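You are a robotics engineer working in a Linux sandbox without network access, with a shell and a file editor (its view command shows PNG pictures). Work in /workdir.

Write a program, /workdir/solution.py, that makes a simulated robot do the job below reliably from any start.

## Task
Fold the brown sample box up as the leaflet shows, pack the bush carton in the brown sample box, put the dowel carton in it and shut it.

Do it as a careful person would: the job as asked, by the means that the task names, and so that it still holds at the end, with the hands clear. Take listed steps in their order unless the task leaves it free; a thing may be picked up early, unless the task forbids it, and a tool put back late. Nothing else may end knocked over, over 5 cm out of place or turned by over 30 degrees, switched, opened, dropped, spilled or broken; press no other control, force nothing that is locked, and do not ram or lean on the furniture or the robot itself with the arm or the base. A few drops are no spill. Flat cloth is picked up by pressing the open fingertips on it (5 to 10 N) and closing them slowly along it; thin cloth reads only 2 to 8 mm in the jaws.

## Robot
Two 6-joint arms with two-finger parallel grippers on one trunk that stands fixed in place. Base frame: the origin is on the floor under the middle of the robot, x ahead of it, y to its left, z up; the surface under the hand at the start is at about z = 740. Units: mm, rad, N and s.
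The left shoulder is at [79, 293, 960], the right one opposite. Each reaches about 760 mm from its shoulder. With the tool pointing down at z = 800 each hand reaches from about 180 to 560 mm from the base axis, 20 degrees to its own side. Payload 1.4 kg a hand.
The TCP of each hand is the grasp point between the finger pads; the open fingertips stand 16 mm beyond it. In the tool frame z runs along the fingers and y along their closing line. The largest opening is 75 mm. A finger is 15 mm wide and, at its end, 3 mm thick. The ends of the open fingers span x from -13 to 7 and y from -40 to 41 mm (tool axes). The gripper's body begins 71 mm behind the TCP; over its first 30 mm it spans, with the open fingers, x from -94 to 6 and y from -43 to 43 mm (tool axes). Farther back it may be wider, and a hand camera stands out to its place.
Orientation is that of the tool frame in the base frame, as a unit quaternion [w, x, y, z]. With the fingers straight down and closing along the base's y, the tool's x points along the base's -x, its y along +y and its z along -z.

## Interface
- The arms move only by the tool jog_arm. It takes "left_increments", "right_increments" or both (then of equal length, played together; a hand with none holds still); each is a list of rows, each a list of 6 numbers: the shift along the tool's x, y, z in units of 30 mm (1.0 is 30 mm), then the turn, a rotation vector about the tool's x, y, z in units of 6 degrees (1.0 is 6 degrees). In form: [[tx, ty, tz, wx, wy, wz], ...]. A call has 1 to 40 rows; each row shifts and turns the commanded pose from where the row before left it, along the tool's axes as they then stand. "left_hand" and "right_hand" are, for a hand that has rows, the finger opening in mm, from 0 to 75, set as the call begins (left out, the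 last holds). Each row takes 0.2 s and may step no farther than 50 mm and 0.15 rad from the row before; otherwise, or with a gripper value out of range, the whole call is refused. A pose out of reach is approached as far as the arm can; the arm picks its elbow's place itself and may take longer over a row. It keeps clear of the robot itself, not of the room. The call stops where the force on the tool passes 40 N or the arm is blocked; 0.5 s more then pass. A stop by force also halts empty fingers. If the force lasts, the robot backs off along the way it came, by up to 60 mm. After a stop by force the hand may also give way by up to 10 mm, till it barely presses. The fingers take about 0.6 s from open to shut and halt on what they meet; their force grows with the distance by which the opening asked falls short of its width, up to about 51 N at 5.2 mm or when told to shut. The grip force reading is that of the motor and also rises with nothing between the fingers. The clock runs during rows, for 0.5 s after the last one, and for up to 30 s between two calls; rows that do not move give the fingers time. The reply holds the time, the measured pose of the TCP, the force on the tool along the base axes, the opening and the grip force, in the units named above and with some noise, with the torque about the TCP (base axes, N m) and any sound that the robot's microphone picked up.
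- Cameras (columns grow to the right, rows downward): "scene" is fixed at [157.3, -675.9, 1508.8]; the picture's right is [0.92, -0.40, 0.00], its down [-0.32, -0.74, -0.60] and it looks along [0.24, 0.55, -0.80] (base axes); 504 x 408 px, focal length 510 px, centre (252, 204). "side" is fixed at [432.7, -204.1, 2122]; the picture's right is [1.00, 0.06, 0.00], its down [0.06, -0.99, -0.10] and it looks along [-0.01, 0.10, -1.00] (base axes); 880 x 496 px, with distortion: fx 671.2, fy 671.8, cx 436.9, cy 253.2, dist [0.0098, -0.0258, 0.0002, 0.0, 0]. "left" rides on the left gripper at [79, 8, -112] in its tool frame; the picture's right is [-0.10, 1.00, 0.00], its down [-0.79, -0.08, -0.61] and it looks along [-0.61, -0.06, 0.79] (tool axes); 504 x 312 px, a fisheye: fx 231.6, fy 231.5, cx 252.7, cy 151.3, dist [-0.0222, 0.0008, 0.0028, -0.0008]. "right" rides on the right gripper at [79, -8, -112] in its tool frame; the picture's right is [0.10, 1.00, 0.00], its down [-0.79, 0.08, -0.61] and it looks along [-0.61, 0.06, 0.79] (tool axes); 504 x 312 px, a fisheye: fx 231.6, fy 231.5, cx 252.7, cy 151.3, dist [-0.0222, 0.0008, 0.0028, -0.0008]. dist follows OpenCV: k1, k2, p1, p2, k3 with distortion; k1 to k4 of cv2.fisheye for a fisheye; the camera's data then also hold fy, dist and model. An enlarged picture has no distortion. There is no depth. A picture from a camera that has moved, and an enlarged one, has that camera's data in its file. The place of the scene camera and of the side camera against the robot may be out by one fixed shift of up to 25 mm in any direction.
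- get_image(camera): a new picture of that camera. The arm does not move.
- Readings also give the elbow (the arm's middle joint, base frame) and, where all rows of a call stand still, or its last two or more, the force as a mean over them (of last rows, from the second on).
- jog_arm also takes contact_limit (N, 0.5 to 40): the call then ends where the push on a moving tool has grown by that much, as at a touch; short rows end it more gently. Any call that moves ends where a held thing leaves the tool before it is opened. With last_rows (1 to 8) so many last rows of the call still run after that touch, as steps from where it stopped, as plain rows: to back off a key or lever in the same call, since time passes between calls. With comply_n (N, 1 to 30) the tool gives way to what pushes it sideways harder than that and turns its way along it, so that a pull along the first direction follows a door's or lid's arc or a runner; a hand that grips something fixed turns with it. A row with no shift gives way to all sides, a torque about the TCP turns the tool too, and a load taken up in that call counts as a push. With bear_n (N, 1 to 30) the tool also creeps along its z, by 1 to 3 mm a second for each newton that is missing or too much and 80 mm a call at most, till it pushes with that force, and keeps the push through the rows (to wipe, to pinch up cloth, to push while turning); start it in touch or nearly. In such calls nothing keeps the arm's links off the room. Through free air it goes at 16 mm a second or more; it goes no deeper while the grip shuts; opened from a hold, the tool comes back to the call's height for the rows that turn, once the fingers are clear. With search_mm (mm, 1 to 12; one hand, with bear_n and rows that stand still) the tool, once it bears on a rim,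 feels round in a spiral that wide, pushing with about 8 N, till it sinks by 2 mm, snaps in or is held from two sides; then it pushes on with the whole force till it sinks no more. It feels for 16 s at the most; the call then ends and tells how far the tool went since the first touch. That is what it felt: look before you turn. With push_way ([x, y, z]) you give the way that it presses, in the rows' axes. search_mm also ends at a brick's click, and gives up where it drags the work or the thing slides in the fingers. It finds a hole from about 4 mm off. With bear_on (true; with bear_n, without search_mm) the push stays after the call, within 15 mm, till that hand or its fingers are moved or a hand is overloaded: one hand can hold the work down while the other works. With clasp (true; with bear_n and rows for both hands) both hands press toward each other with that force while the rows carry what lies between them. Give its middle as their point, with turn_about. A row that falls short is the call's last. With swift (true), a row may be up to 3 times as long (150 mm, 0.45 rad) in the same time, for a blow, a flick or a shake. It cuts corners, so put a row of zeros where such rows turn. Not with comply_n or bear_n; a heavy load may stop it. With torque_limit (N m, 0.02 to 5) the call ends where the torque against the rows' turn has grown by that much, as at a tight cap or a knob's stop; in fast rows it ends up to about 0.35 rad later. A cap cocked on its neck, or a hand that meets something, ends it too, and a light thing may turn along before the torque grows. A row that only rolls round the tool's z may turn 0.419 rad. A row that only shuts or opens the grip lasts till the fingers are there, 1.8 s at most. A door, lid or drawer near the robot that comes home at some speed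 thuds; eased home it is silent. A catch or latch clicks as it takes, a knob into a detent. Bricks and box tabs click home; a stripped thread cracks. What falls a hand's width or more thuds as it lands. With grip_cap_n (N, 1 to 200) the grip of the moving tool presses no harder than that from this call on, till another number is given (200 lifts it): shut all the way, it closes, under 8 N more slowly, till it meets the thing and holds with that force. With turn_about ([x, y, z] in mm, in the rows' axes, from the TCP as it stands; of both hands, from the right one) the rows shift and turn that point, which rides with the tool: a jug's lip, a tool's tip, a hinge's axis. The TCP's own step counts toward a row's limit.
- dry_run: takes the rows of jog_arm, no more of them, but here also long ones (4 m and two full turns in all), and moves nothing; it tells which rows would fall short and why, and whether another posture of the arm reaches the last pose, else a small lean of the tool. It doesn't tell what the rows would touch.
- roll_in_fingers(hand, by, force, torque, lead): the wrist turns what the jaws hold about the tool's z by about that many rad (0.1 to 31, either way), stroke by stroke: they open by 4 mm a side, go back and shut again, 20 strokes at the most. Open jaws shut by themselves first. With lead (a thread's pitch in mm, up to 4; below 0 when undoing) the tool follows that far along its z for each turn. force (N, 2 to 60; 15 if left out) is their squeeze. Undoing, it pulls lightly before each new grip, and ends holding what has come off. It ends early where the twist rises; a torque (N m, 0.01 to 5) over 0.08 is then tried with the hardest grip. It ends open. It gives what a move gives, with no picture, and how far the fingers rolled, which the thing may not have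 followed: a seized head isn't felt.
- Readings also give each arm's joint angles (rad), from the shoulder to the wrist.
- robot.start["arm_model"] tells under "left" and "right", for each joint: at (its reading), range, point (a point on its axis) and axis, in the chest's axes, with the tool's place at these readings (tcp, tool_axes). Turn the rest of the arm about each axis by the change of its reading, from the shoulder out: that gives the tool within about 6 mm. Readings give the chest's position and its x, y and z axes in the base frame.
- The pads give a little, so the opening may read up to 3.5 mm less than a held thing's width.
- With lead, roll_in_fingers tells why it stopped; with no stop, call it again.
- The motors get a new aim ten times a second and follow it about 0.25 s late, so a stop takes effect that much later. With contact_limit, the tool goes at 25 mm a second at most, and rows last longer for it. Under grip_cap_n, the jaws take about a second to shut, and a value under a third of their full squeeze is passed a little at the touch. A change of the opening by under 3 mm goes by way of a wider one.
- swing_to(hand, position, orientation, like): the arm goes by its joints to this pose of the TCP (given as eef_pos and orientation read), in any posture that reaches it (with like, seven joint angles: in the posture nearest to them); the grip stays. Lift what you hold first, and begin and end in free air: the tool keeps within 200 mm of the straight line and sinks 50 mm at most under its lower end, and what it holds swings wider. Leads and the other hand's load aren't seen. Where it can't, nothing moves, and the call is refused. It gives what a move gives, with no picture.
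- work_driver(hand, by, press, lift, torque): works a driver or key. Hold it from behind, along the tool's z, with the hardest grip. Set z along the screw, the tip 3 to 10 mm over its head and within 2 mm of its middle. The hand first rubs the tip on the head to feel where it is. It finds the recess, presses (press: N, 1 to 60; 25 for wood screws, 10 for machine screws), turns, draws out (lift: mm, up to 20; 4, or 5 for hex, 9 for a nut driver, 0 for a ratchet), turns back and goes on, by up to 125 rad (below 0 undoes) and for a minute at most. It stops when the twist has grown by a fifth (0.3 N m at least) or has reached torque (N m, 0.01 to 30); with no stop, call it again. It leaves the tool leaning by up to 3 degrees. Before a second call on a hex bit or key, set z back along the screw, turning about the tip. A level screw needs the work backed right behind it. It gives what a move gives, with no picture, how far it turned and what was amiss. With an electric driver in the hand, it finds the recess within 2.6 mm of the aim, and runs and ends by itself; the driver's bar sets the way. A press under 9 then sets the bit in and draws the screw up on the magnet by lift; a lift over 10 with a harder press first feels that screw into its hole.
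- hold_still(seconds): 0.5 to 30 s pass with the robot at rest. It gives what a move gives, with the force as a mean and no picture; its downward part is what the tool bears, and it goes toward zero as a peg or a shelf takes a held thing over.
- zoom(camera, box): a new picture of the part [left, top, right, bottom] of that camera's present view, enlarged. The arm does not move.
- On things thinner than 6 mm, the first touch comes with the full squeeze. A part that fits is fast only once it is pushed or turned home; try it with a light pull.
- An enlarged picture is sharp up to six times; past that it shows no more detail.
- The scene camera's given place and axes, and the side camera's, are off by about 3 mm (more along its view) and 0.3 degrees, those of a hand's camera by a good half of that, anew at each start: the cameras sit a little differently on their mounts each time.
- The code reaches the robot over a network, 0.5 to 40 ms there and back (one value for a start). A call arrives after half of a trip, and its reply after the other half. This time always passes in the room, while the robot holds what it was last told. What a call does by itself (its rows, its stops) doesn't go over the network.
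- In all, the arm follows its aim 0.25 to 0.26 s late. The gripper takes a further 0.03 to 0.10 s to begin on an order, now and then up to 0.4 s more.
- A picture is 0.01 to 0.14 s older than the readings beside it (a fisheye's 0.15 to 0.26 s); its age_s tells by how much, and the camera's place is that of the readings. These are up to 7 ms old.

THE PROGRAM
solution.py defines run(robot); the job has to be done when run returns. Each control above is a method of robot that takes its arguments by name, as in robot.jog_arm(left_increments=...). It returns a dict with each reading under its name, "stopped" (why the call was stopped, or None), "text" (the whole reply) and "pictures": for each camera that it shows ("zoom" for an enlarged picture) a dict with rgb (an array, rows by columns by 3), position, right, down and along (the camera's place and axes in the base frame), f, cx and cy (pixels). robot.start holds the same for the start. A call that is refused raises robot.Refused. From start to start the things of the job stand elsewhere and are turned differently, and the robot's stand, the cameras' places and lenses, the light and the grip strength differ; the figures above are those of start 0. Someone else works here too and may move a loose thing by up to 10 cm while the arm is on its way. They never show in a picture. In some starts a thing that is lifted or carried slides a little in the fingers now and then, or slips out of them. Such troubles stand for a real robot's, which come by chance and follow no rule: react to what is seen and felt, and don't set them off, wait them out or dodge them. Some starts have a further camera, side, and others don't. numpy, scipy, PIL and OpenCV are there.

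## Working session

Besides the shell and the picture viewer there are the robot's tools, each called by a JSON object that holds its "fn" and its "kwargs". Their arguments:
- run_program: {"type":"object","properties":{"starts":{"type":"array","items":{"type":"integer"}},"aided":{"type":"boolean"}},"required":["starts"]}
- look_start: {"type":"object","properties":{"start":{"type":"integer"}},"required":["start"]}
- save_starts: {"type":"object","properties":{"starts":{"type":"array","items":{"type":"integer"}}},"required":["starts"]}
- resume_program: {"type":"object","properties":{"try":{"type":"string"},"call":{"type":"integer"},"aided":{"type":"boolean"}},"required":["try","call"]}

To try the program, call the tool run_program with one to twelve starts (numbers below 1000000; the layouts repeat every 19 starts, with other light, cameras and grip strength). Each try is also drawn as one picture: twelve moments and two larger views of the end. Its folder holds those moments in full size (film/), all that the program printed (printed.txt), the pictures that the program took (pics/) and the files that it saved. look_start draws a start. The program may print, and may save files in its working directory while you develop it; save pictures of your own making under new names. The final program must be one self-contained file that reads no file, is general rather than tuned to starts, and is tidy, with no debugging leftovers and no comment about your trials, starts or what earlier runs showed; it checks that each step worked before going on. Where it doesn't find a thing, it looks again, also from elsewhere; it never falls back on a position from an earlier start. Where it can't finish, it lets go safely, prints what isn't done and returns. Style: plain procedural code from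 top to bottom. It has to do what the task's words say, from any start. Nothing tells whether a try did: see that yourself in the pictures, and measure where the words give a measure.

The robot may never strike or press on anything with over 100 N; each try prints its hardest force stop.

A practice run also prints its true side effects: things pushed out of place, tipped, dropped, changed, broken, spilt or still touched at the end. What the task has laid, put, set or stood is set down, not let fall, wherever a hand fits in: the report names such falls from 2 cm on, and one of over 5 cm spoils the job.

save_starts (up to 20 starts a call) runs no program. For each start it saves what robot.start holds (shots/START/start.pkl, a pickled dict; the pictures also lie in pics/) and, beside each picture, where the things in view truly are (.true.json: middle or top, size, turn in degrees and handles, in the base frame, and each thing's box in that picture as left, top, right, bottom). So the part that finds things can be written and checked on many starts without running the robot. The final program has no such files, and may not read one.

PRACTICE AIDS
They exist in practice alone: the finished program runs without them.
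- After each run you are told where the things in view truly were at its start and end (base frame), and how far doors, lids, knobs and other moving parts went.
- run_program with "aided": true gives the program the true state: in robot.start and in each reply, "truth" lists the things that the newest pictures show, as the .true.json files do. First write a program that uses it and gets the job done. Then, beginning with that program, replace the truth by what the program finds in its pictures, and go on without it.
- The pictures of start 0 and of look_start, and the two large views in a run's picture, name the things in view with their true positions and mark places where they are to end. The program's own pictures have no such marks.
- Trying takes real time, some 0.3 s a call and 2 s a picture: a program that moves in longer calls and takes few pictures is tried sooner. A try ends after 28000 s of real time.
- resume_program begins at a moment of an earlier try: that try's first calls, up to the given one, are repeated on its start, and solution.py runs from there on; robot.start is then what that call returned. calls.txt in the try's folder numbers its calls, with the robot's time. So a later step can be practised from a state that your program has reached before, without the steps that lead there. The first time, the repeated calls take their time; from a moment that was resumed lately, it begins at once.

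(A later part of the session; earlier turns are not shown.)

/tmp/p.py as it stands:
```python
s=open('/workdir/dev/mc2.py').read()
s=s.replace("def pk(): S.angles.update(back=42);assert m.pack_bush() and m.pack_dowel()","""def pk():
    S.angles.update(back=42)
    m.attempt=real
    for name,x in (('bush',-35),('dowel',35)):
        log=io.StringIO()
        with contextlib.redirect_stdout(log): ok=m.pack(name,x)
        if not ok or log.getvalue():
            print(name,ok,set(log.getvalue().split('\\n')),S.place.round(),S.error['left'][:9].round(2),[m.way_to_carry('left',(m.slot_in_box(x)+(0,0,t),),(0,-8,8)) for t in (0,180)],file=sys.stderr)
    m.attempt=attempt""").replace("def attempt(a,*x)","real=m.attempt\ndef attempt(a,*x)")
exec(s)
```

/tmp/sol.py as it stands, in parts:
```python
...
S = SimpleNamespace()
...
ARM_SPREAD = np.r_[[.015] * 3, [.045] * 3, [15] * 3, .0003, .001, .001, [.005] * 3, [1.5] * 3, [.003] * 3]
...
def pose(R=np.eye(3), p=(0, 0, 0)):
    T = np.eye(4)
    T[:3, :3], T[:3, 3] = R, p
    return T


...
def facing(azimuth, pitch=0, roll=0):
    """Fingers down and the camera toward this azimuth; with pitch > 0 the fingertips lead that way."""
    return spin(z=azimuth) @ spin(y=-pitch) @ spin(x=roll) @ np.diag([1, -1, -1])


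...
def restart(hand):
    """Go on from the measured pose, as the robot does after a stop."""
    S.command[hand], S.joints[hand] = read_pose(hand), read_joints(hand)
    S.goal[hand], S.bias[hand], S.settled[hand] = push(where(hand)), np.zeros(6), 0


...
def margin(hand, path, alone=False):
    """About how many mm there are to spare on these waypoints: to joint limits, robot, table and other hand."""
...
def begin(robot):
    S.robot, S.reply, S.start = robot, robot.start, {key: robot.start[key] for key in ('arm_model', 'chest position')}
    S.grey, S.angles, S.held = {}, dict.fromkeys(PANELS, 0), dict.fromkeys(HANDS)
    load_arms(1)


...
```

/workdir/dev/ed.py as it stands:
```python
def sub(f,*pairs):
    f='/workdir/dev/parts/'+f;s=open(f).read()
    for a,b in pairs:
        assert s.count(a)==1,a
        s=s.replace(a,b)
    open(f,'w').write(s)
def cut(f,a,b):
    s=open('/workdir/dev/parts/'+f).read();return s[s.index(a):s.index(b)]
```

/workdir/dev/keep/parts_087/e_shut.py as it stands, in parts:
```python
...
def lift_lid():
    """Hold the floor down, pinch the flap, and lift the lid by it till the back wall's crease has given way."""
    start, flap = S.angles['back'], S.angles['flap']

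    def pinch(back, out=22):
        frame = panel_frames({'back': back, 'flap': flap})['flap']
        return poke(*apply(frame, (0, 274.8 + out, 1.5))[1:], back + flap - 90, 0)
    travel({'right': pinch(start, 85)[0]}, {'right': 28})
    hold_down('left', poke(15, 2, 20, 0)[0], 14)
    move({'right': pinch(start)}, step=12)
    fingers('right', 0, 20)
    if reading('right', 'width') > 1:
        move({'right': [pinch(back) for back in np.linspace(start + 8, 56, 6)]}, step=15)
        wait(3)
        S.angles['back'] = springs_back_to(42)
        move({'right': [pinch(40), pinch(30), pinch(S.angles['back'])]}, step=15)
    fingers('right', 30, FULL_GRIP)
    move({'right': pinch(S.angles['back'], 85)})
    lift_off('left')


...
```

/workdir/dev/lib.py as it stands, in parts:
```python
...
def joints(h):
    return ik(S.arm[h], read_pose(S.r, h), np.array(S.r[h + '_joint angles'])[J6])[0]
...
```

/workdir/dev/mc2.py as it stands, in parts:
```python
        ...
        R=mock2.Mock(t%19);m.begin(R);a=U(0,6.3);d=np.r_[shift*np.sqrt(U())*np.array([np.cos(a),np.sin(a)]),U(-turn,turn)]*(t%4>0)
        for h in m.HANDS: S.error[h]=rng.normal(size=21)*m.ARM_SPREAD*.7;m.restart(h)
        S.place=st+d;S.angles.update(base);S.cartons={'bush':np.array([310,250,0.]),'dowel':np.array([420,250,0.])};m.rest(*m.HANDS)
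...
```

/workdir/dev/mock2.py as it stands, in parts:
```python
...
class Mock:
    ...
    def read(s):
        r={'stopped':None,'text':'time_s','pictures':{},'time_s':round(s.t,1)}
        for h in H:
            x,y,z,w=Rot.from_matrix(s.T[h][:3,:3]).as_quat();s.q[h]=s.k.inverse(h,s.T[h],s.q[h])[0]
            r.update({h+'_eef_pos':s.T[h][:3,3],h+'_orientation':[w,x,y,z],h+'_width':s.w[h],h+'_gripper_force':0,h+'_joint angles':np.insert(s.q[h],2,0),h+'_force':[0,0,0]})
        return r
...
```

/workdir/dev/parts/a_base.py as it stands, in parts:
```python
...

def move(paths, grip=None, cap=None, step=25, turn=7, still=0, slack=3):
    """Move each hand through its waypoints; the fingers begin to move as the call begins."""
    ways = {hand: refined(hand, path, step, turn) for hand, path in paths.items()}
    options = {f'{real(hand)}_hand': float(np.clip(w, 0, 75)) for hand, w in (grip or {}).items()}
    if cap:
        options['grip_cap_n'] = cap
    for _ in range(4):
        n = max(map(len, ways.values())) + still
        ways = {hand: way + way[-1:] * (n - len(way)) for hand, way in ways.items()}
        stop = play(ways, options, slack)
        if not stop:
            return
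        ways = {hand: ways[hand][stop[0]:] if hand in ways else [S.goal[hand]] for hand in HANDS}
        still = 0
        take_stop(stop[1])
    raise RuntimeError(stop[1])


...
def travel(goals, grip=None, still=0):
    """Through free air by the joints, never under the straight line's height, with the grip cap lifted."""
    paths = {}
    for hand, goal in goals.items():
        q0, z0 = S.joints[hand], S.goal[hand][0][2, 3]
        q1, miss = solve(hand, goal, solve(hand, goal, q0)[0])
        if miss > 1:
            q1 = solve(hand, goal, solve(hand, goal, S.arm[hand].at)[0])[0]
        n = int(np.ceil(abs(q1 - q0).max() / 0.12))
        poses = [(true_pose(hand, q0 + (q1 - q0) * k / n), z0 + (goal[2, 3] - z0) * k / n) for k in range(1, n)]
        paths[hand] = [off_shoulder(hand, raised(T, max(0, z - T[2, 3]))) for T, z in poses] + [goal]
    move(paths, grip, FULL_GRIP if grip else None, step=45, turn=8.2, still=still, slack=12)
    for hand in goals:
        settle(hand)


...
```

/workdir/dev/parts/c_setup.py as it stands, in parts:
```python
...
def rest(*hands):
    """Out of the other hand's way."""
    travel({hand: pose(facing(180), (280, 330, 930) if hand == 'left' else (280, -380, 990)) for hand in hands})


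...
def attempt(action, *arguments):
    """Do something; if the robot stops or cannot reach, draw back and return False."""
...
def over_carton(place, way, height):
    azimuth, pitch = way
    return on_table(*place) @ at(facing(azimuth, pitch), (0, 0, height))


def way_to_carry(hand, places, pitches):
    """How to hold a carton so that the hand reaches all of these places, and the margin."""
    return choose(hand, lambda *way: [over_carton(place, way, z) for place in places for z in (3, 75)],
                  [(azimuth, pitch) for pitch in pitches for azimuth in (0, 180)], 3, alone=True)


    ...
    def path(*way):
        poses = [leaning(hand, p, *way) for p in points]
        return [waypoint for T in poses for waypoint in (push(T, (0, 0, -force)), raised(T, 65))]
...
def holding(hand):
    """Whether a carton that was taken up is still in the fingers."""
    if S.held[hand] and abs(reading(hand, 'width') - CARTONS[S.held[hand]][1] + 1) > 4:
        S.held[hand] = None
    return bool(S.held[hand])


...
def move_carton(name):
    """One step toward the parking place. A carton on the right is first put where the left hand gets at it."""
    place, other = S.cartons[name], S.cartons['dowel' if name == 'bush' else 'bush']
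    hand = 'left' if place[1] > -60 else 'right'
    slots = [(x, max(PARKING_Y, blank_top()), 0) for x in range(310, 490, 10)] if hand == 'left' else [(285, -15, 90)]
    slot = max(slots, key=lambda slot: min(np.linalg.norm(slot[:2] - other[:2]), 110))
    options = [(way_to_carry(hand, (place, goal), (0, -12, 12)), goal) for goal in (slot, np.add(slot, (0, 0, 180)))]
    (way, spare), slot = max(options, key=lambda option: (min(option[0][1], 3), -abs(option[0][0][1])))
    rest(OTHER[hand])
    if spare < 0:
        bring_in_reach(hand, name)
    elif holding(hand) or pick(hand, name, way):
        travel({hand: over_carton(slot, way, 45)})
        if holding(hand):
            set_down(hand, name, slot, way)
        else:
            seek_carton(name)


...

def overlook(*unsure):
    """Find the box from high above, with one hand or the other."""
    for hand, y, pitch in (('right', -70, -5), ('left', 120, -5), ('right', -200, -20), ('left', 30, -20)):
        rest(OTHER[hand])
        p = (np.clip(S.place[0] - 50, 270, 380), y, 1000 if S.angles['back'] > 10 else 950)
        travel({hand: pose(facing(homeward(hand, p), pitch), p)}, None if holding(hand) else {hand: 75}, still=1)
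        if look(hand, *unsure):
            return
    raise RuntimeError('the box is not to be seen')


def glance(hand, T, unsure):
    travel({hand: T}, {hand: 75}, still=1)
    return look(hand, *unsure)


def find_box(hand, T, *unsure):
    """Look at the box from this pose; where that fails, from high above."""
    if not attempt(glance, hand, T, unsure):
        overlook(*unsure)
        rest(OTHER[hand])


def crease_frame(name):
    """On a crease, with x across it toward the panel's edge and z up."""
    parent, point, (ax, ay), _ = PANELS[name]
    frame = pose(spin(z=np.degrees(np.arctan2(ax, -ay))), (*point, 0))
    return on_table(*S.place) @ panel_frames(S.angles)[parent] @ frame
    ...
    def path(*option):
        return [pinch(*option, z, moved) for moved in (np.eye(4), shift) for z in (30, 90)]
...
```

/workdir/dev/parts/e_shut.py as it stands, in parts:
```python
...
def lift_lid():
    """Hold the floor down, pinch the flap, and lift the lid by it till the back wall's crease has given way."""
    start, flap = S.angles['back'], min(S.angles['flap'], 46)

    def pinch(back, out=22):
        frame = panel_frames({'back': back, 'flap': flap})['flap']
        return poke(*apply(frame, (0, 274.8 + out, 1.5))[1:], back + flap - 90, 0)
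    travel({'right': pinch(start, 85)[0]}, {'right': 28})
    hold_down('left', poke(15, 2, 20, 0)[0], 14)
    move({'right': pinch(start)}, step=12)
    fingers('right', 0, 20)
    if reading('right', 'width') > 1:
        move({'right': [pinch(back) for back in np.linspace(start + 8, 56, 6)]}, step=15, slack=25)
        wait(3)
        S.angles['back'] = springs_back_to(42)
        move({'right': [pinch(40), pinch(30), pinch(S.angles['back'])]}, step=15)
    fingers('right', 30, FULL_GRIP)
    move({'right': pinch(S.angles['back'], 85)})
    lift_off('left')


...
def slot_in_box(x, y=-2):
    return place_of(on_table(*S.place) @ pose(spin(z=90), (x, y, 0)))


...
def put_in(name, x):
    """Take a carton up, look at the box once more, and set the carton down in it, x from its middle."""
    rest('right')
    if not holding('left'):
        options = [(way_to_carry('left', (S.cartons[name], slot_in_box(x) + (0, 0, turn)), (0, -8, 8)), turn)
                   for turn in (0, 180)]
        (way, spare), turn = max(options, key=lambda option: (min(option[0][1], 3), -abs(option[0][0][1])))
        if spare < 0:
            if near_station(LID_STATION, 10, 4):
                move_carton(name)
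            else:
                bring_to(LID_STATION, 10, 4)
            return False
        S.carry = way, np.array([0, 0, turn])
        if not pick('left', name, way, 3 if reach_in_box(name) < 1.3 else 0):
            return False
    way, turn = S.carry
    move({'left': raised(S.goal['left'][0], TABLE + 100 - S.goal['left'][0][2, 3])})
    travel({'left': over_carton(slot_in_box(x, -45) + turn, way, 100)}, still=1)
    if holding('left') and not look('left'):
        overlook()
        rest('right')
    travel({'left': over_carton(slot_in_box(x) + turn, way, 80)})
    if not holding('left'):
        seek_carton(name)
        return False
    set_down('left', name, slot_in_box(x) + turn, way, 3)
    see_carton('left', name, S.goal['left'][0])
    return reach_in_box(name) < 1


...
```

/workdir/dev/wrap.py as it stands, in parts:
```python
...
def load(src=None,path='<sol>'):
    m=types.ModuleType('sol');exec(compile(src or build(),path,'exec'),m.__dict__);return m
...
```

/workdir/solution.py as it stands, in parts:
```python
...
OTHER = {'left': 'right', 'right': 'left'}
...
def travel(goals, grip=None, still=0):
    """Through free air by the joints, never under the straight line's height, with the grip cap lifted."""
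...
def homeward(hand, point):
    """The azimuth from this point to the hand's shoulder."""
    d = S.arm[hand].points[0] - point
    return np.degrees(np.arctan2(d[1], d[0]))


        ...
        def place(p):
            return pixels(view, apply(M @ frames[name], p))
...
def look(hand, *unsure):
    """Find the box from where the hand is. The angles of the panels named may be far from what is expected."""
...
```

```bash
cd /workdir/dev; python3 - <<'E'
from ed import sub
sub('a_base.py',("still=0, slack=3):","still=0, slack=12):"),(", still=still, slack=12)",", still=still)"))
sub('e_shut.py',("(0, -8, 8)), turn)\n                   for turn in (0, 180)]","(0, -8, 8, -14, 14)), turn)\n                   for turn in (0, 180)]"),
("np.linspace(start + 8, 56, 6)]}, step=15, slack=25)","np.linspace(start + 8, 56, 6)]}, step=15)"))
sub('c_setup.py',("for z in (3, 75)],","for z in (3, 80)],"))
E
sed -i 's/m.ARM_SPREAD\*.7/m.ARM_SPREAD*float(os.environ.get("E",.7))/' mc2.py
(E=1 OMP_NUM_THREADS=1 python3 /tmp/p.py 250 2 pack > /tmp/a.txt 2>&1 &); E=1 OMP_NUM_THREADS=1 timeout 550 python3 mc2.py 120 3 "lift_lid,push_back,tuck,lift far,carry" | cut -c1-300; cut -c1-260 /tmp/a.txt
python3 - <<'E'
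import glob,pickle,numpy as np
np.set_printoptions(suppress=True,precision=3,linewidth=200)
E=[]
for f in glob.glob('/workdir/runs/087_*/dev.pkl'):
    d=pickle.load(open(f,'rb'));E+=list(d['hist'][max(d['hist'])]['error'].values())
print(np.std(E,0)[:15],np.abs(E).max(0)[:9])
E
```

```text
lift far side {'lift:1164': (1, [[5, -4, 3]])}
lift far wing {'lift:1164': (6, [[4, 5, -4], [-16, -6, 1], [-19, 5, -1], [17, -9, -4]])}
bush False {''} [372.  -8. 177.] [-0.04  0.02  0.02 -0.04  0.05  0.01 12.38 25.68  0.  ] [((180, 0), np.float64(32.130985430025845)), ((0, 0), np.float64(32.130985430025845))]
bush False {''} [372.  -8. 177.] [ 0.03  0.01 -0.02  0.02 -0.07  0.01 15.72 22.13  1.79] [((180, 0), np.float64(52.773491341241574)), ((0, 0), np.float64(52.77349134124148))]
bush False {''} [372.  -8. 177.] [ 0.01 -0.   -0.01 -0.07  0.01  0.07 12.27 19.38 -2.35] [((180, 0), np.float64(30.83712488541353)), ((0, 0), np.float64(30.837124885413758))]
bush False {''} [372.  -8. 177.] [-0.   -0.01 -0.01 -0.08 -0.05  0.01  5.48 22.41  1.3 ] [((180, 0), np.float64(22.856852676239882)), ((0, 0), np.float64(22.85685267623979))]
bush False {''} [372.  -8. 177.] [ 0.01  0.01  0.   -0.02 -0.01  0.07 16.51 35.69 19.32] [((180, 0), np.float64(42.844949975347745)), ((0, 0), np.float64(42.84494997534739))]
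dowel True {'carry: the left hand cannot reach its goal', '', 'put_in: the left hand cannot reach its goal'} [372.  -8. 177.] [ -0.    -0.02  -0.01  -0.01   0.02  -0.06 -28.39  -8.03  25.18] [((180, 0), np.float64(56.99777230452548)), ((0, 0), np.float64(56.99
[ 0.005  0.004  0.008  0.047  0.021  0.029 11.023  3.987  2.278  0.     0.001  0.     0.003  0.001  0.   ] [ 0.013  0.015  0.021  0.121  0.06   0.061 24.995 10.597  9.076]Traceback (most recent call last):
  File "/workdir/dev/mc2.py", line 41, in <module>
    S.place=st+d;S.angles.update(base);S.cartons={'bush':np.array([310,250,0.]),'dowel':np.array([420,250,0.])};m.rest(*m.HANDS)
                                                                                                                ~~~~~~^^^^^^^^^^
  File "<sol>", line 716, in rest
  File "<sol>", line 386, in travel
  File "<sol>", line 346, in move
  File "<sol>", line 311, in play
  File "<sol>", line 295, in plan_rows
RuntimeError: the right hand cannot reach its goal
```

```bash
cd /workdir/dev; python3 - <<'E'
s=open('mc2.py').read()
s=s.replace('rng.normal(size=21)*m.ARM_SPREAD*float(os.environ.get("E",.7))','np.clip(rng.normal(size=21),-2.2,2.2)*np.r_[.007,.007,.01,.055,.032,.035,13,6,4,m.ARM_SPREAD[9:]*.7]')
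s=s.replace(";m.rest(*m.HANDS)\n        try:\n","\n        try:\n            m.rest(*m.HANDS)\n")
open('mc2.py','w').write(s)
E
cat > /tmp/r.py <<'E'
import sys,os,numpy as np
sys.path.insert(0,'/workdir/dev');os.chdir('/tmp')
import wrap,mock2
np.set_printoptions(suppress=True,precision=2,linewidth=200)
m=wrap.load();S=m.S;rng=np.random.default_rng(0);worst=[]
sv=m.solve
for t in range(380):
    R=mock2.Mock(t%19);m.begin(R)
    for h in m.HANDS: S.error[h]=np.clip(rng.normal(size=21),-2.2,2.2)*np.r_[.007,.007,.01,.055,.032,.035,13,6,4,m.ARM_SPREAD[9:]*.7];m.restart(h)
    for h in m.HANDS:
        worst.append((round(m.margin(h,m.pose(m.facing(180),(280,330,930) if h=='left' else (280,-380,990)),True)),h,t))
    try: m.rest(*m.HANDS)
    except RuntimeError as e: print(t,t%19,e,S.error['right'][:9],S.joints['right'])
    w=m.way_to_carry('left',(np.array([310,250,0.]),),(0,));worst.append((round(w[1]),'slot',t))
for k in('left','right','slot'): print(k,sorted(w[0] for w in worst if w[1]==k)[:25])
E
OMP_NUM_THREADS=1 python3 /tmp/r.py
```

```text
left [48, 49, 50, 50, 51, 51, 51, 52, 52, 52, 53, 53, 54, 54, 54, 54, 54, 55, 55, 55, 55, 55, 56, 56, 56]
right [-4, -1, 0, 1, 1, 1, 2, 2, 2, 3, 3, 5, 6, 6, 7, 7, 7, 7, 7, 8, 8, 8, 8, 9, 9]
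slot [-28, -24, -22, -20, -20, -18, -17, -17, -17, -16, -15, -15, -14, -14, -13, -13, -13, -13, -13, -12, -12, -12, -11, -11, -10]
```

```bash
cd /workdir/dev; python3 - <<'E'
from ed import sub
sub('c_setup.py',("for x in range(310, 490, 10)]","for x in range(325, 490, 10)]"))
E
sed -i "s/np.array(\[310,250,0.\]),'dowel':np.array(\[420,250,0.\])/np.array([rng.choice([290,310,325,325]),250,0.]),'dowel':np.array([435,250,0.])/" mc2.py
(OMP_NUM_THREADS=1 python3 /tmp/p.py 300 2 pack > /tmp/a.txt 2>&1 &); OMP_NUM_THREADS=1 timeout 560 python3 mc2.py 120 3 "lift_lid,push_back,tuck,lift far,carry,roll,ears" | cut -c1-300; cut -c1-260 /tmp/a.txt
```

```text
lift far side {'lift:1166': (1, [[5, 12, 5]])}
lift far wing {'lift:1164': (5, [[8, -12, -5], [-13, 3, -4], [9, -4, -1], [0, 0, 0]])}
back ears {}
front ears {}
roll {}
lift_lid {}
push_back {}
tuck {}
tuck far {'swing_lid:1566': (3, [[41, -21, 6], [15, -52, 10], [13, -25, 12]]), 'hold_down:1262': (3, [[31, -38, -7], [39, -24, -3], [28, -40, -9]])}
carry {}
dowel True {'overlook: the left hand cannot reach its goal', '', 'carry: the left hand cannot reach its goal'} [372.  -8. 177.] [ -0.     0.     0.     0.06   0.     0.06 -28.6   -1.7    6.9 ] [((180, 0), np.float64(83.77579802704122)), ((0, 0), np.float64(83.
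pack {}
```

```bash
cd /workdir/dev; python3 - <<'E'
from ed import sub,cut
sub('c_setup.py',(cut('c_setup.py','def overlook(','def find_box('),'''def glance(hand, T, unsure):
    travel({hand: T}, None if holding(hand) else {hand: 75}, still=1)
    return look(hand, *unsure)


def overlook(*unsure):
    """Find the box from high above, with one hand or the other."""
    for hand, y, pitch in (('right', -70, -5), ('left', 120, -5), ('right', -200, -20), ('left', 30, -20)):
        rest(OTHER[hand])
        p = (np.clip(S.place[0] - 50, 270, 380), y, 1000 if S.angles['back'] > 10 else 950)
        if attempt(glance, hand, pose(facing(homeward(hand, p), pitch), p), unsure):
            return
    raise RuntimeError('the box is not to be seen')


'''))
sub('e_shut.py',('''    travel({'left': over_carton(slot_in_box(x, -45) + turn, way, 100)}, still=1)
    if holding('left') and not look('left'):
        overlook()
        rest('right')
''','''    find_box('left', over_carton(slot_in_box(x, -45) + turn, way, 100))
'''))
E
for i in 5 15 11; do python3 mock3.py $i park_cartons,lay_out_blank,fold_ears,fold_front,crease_lid,raise_back,pack_bush,pack_dowel 2>&1 | grep -v "choose\|look\|carton " | tail -12; done | cut -c1-120
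OMP_NUM_THREADS=1 timeout 300 python3 mc.py park 95 1 | tail -5 | cut -c1-200
cp full.py ../solution.py
```

```text
fold: the right hand cannot reach its goal
fold: the right hand cannot reach its goal
fold: the right hand cannot reach its goal
fold: the right hand cannot reach its goal
fold: the right hand cannot reach its goal
5 fold_ears False t 190 calls 117 [369. -20. 176.]
5 fold_front True t 304 calls 166 [369. -20. 176.]
  TIGHT 221 -4 ('body', 'right') ['raise_panel', 'attempt', 'lift']
5 crease_lid True t 519 calls 293 [372.  -8. 177.]
5 raise_back True t 578 calls 318 [372.  -8. 177.]
5 pack_bush True t 596 calls 332 [372.  -8. 177.]
5 pack_dowel True t 616 calls 346 [372.  -8. 177.]
  TIGHT 138 -238 ('body', 'right') ['attempt', 'glance', 'travel']
  TIGHT 141 -174 ('body', 'right') ['fold', 'fold_ear', 'travel']
fold: the left hand cannot reach its goal
  TIGHT 143 -247 ('body', 'right') ['fold_ear_pair', 'attempt', 'retreat']
15 fold_ears False t 282 calls 144 [369. -24. 176.]
  TIGHT 146 -238 ('body', 'right') ['roll_front', 'hold_down', 'travel']
15 fold_front True t 400 calls 193 [369. -24. 176.]
  TIGHT 248 -4 ('body', 'right') ['raise_panel', 'attempt', 'lift']
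15 crease_lid True t 615 calls 320 [372.  -8. 177.]
15 raise_back True t 674 calls 345 [372.  -8. 177.]
15 pack_bush True t 694 calls 359 [372.  -8. 177.]
15 pack_dowel True t 715 calls 373 [372.  -8. 177.]
  TIGHT 124 -174 ('body', 'right') ['fold', 'fold_ear', 'travel']
  TIGHT 125 -174 ('body', 'right') ['attempt', 'fold', 'fold_ear']
fold: the right hand cannot reach its goal
  TIGHT 128 -247 ('body', 'right') ['fold_ear_pair', 'attempt', 'retreat']
11 fold_ears False t 244 calls 129 [369. -20. 176.]
  TIGHT 131 -237 ('body', 'right') ['roll_front', 'hold_down', 'travel']
11 fold_front True t 361 calls 178 [369. -20. 176.]
  TIGHT 233 -4 ('body', 'right') ['raise_panel', 'attempt', 'lift']
11 crease_lid True t 577 calls 305 [372.  -8. 177.]
11 raise_back True t 637 calls 330 [372.  -8. 177.]
11 pack_bush True t 654 calls 344 [372.  -8. 177.]
11 pack_dowel True t 675 calls 358 [372.  -8. 177.]
failed 0 of 95
```

```bash
cd /workdir/dev; for i in 5 15; do python3 mock3.py $i park_cartons,lay_out_blank,fold_sides,fold_ears,fold_front 2>&1 | grep -v "choose\|look\|carton " | tail -7; done | cut -c1-120; cat ../solution.py | tail -2 | cut -c1-80
```

```text
5 park_cartons True t 41 calls 30 [ 363. -188.  159.]
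5 lay_out_blank True t 104 calls 66 [337. -42. 179.]
5 fold_sides True t 252 calls 154 [392. -25. 175.]
5 fold_ears True t 425 calls 232 [362. -25. 177.]
5 fold_front True t 538 calls 281 [362. -25. 177.]
15 park_cartons True t 85 calls 50 [425. 182. 192.]
15 lay_out_blank True t 142 calls 86 [340. -28. 181.]
15 fold_sides True t 287 calls 173 [392. -25. 175.]
15 fold_ears True t 460 calls 251 [362. -25. 177.]
15 fold_front True t 573 calls 300 [362. -25. 177.]
def run(robot):
    wrap.job(robot,['find_blank','park_cartons','lay_out_blank','fold_sides','fo
```

```bash
cd /workdir; ls; ls dev dev/parts dev/keep; wc -l dev/parts/*; cat dev/wrap.py; cat dev/full.py | head -80
```

```text
dev
pics
runs
shots
solution.py
start0
dev:
__pycache__
cal0.pkl
cal1.py
cal2.py
cal_0.pkl
coll.pkl
coll.py
cov.py
ed.py
fric.py
full.py
geo.py
keep
kin.py
le.py
lib.py
lifts.py
lt.py
m.py
mc.py
mc2.py
mock.py
mock2.py
mock3.py
off.py
ops.py
ortho0.py
parts
reach.py
reach2.py
relook.py
sh.py
sheet.py
show.py
sl.py
st.py
t1.py
t2.py
t3.py
t4.py
t5.py
t6.py
t7.py
t_ear.py
tr.py
true_poses.npy
um.py
v
vis0.py
viz.py
wrap.py

dev/keep:
parts_075
parts_080
parts_082
parts_087
solution_076.py
solution_082.py

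dev/parts:
a_base.py
b_vision.py
c_setup.py
d_fold.py
e_shut.py
z_run.py
  443 dev/parts/a_base.py
  249 dev/parts/b_vision.py
  392 dev/parts/c_setup.py
  335 dev/parts/d_fold.py
  213 dev/parts/e_shut.py
   40 dev/parts/z_run.py
 1672 total
"""development wrapper: logs calls, pictures and state; not part of the final program"""
import sys,glob,copy,pickle,time,types,traceback,os
import numpy as np
np.set_printoptions(suppress=True,linewidth=220)
def build():
    src='\n\n'.join(open(f).read().rstrip('\n')+'\n' for f in sorted(glob.glob('/workdir/dev/parts/*.py')))
    return src
def load(src=None,path='<sol>'):
    m=types.ModuleType('sol');exec(compile(src or build(),path,'exec'),m.__dict__);return m
NAMES={'right side':'near side','left side':'far side','right front ear':'near front ear','left front ear':'far front ear','right back ear':'near back ear','left back ear':'far back ear','front wall':'front','wall top':'top','inner wall':'inner','back wall':'back','lid':'lid','right lid wing':'near wing','left lid wing':'far wing','lid flap':'flap'}
def truth(t,side=1):
    """(place, angles, cartons, tilt) in the virtual world"""
    if not t: return None,{},{},0
    d={e['name']:e for e in t};ang={};P=[];Q=[]
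    for k,n in NAMES.items():
        e=d.get('brown sample box '+k)
        if e is None: continue
        if side<0: n=n.replace('near','@').replace('far','near').replace('@','far')
        ang[n]=e['now']
        p={'near side':(91.5,0),'far side':(-91.5,0),'front':(0,-76.5),'back':(0,76.5)}.get(n)
        if p: P.append(p);Q.append(np.array(e['pivot'][:2])*(1,side))
    b=d.get('brown sample box');place=None
    if b: P.append((0,0));Q.append(np.array(b['centre'][:2])*(1,side))
    if len(P)>1:
        P=np.array(P)@[1,1j];Q=np.array(Q)@[1,1j]
        y=np.angle(((Q-Q.mean())*np.conj(P-P.mean())).sum());c=Q.mean()-P.mean()*np.exp(1j*y)
        place=np.array([c.real,c.imag,np.degrees(y)%360])
    cart={n:np.array([e['centre'][0],side*e['centre'][1],side*e['yaw'],e['centre'][2],e.get('tilt',0)]) for n in ('bush','dowel') for e in [d.get(n+' carton')] if e}
    return place,ang,cart,(b or {}).get('tilt',0)
class Proxy:
    def __init__(s,robot,sol,n=0):
        s.r=robot;s.sol=sol;s.n=n;s.start=robot.start;s.Refused=robot.Refused;s.hist={};s.log=[];s.pics=[];s.marks={};s.truth=robot.start.get('truth');s.t=robot.start.get('time_s',0);s.tag=''
    def state(s): return {k:(v if k in('start','arm','sets') else copy.deepcopy(v)) for k,v in vars(s.sol.S).items() if k not in('robot','reply')}
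    def __getattr__(s,name):
        def call(**a):
            S=s.sol.S;s.hist[s.n]=s.state()
            r=getattr(s.r,name)(**a);s.n+=1;s.t=r.get('time_s',s.t);s.truth=r.get('truth',s.truth)
            st=[f.name for f in traceback.extract_stack()[:-1] if f.filename.endswith('sol.py')]
            e=dict(n=s.n,name=name,args={k:(v if not k.endswith('ments') else len(v)) for k,v in a.items()},r={k:v for k,v in r.items() if k!='pictures'},stack=st,tag=s.tag)
            s.log.append(e)
            for k,p in r.get('pictures',{}).items(): s.pics.append(dict(n=s.n,cam=a.get('camera'),pic=p,stack=st))
            extra=[l for l in r['text'].split('\n') if l and not l.startswith(('left_','right_','time_s','chest','left joints','right joints','stops so far','truth'))]
            if extra and name!='get_image' and name!='zoom' and 'left the tool' not in extra[0]: print(f'  [{s.n}] {st[-4:-2]}',' | '.join(extra)[:170])
            return r
        return call
    def save(s):
        s.hist[s.n]=s.state()
        pickle.dump(dict(hist=s.hist,log=s.log,pics=s.pics,marks=s.marks),open('dev.pkl','wb'))
def folder(run): return glob.glob(f'/workdir/runs/{run:03d}_*')[0]
def data(run): return pickle.load(open(folder(run)+'/dev.pkl','rb'))
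def setup(robot):
    src=build();path=os.path.abspath('sol.py');open(path,'w').write(src);sol=load(src,path)
    return sol,Proxy(robot,sol)
def say(*a): print(*a,file=open('notes.txt','a'))
def instrument(m,P):
    """print what the program believes beside the truth"""
    S=m.S;look=m.look;choose=m.choose
    def short(n): return ''.join(w[0] for w in n.split()[:-1])+n.split()[-1][:4]
    def tr(): return truth(P.truth,S.side)
    def lk(h,*u):
        t=time.time();ok=look(h,*u);p,a,c,tilt=tr()
        d='' if p is None else ' d'+str(((S.place-p+180)%360-180).round(1))
        say(f'{P.n} t{P.t:.0f} look {h[0]}',ok if not ok else '',S.place.round().astype(int),d,' '.join(f"{short(n)} {S.angles[n]:.0f}/{a.get(n,float('nan')):.0f}" for n in m.PANELS if n in u or (n in a and abs(a[n]-S.angles[n])>4)),f'tilt{tilt}'*(tilt>1))
        return ok
    m.look=lk
    sc=m.see_carton
    def see(h,name,hover):
        ok=sc(h,name,hover);c=tr()[2].get(name);p=S.cartons[name]
        say(f'{P.n} t{P.t:.0f} carton',name,h[0],ok,p.round().astype(int),'' if c is None else ((p-c[:3]+90)%180-90).round(1));return ok
    m.see_carton=see
    def ch(h,path,options,*a,**k):
        r=choose(h,path,options,*a,**k);who=traceback.extract_stack()[-2].name
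        if not who.startswith('way_to') and (r[1]<5 or P.verbose): say('  choose',who,h[0],r[0],round(r[1]))
        return r
    m.choose=ch;P.verbose=False
class Abort(Exception): pass
def job(robot,steps,resume=None,extra=None,fails=2):
    """steps: names of step functions (or (name,args)); resume: (run, step name or call number)"""
    m,P=setup(robot);S=m.S;t0=time.time();instrument(m,P);m.P=P
    try:
        if resume:
            d=data(resume[0],robot) ;n=d['marks'].get(resume[1],resume[1]);vars(S).update(copy.deepcopy(d['hist'][n] if n not in d.get('at',{}) else d['at'][n]))
            S.robot=P;S.reply=robot.start;P.n=n;P.hist={k:v for k,v in d['hist'].items() if k<=n};P.marks={k:v for k,v in d['marks'].items() if v<=n}
        else: m.begin(P)
        if extra: extra(m,P)
        rt=m.retreat;cnt=[0]
        def retreat():
            cnt[0]+=1
            if cnt[0]>fails: raise Abort()
            rt()
        m.retreat=retreat
        for name in steps:
            P.marks[name]=P.n
            ok=name(m,P) if callable(name) else m.attempt(getattr(m,name))
            if callable(name): del P.marks[name]
            p,a,c,_=truth(P.truth,S.side)
            print(f"== {getattr(name,'__name__',name)} {ok} call {P.n} t{P.t:.0f}",'' if p is None else p.round().astype(int))
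            if ok is False: break
        print('wall',round(time.time()-t0),' '.join(f'{k}:{v:.0f}' for k,v in truth(P.truth,S.side)[1].items()))
    except Abort: print('ABORT',P.n)
    finally: P.save()
def data(run,robot=None):
    fs=glob.glob(f'/workdir/runs/{run:03d}_*') if isinstance(run,int) else glob.glob(f'/workdir/runs/{run}')
    if len(fs)>1: fs=[f for f in fs if f.split('_')[-1]==os.getcwd().split('_')[-1]]
    return pickle.load(open(fs[0]+'/dev.pkl','rb'))
import sys; sys.path.insert(0,'/workdir/dev')
import wrap
def run(robot):
    wrap.job(robot,['find_blank','park_cartons','lay_out_blank','fold_sides','fold_ears','fold_front','crease_lid','raise_back','pack_bush','pack_dowel','shut_box'],fails=12)
```

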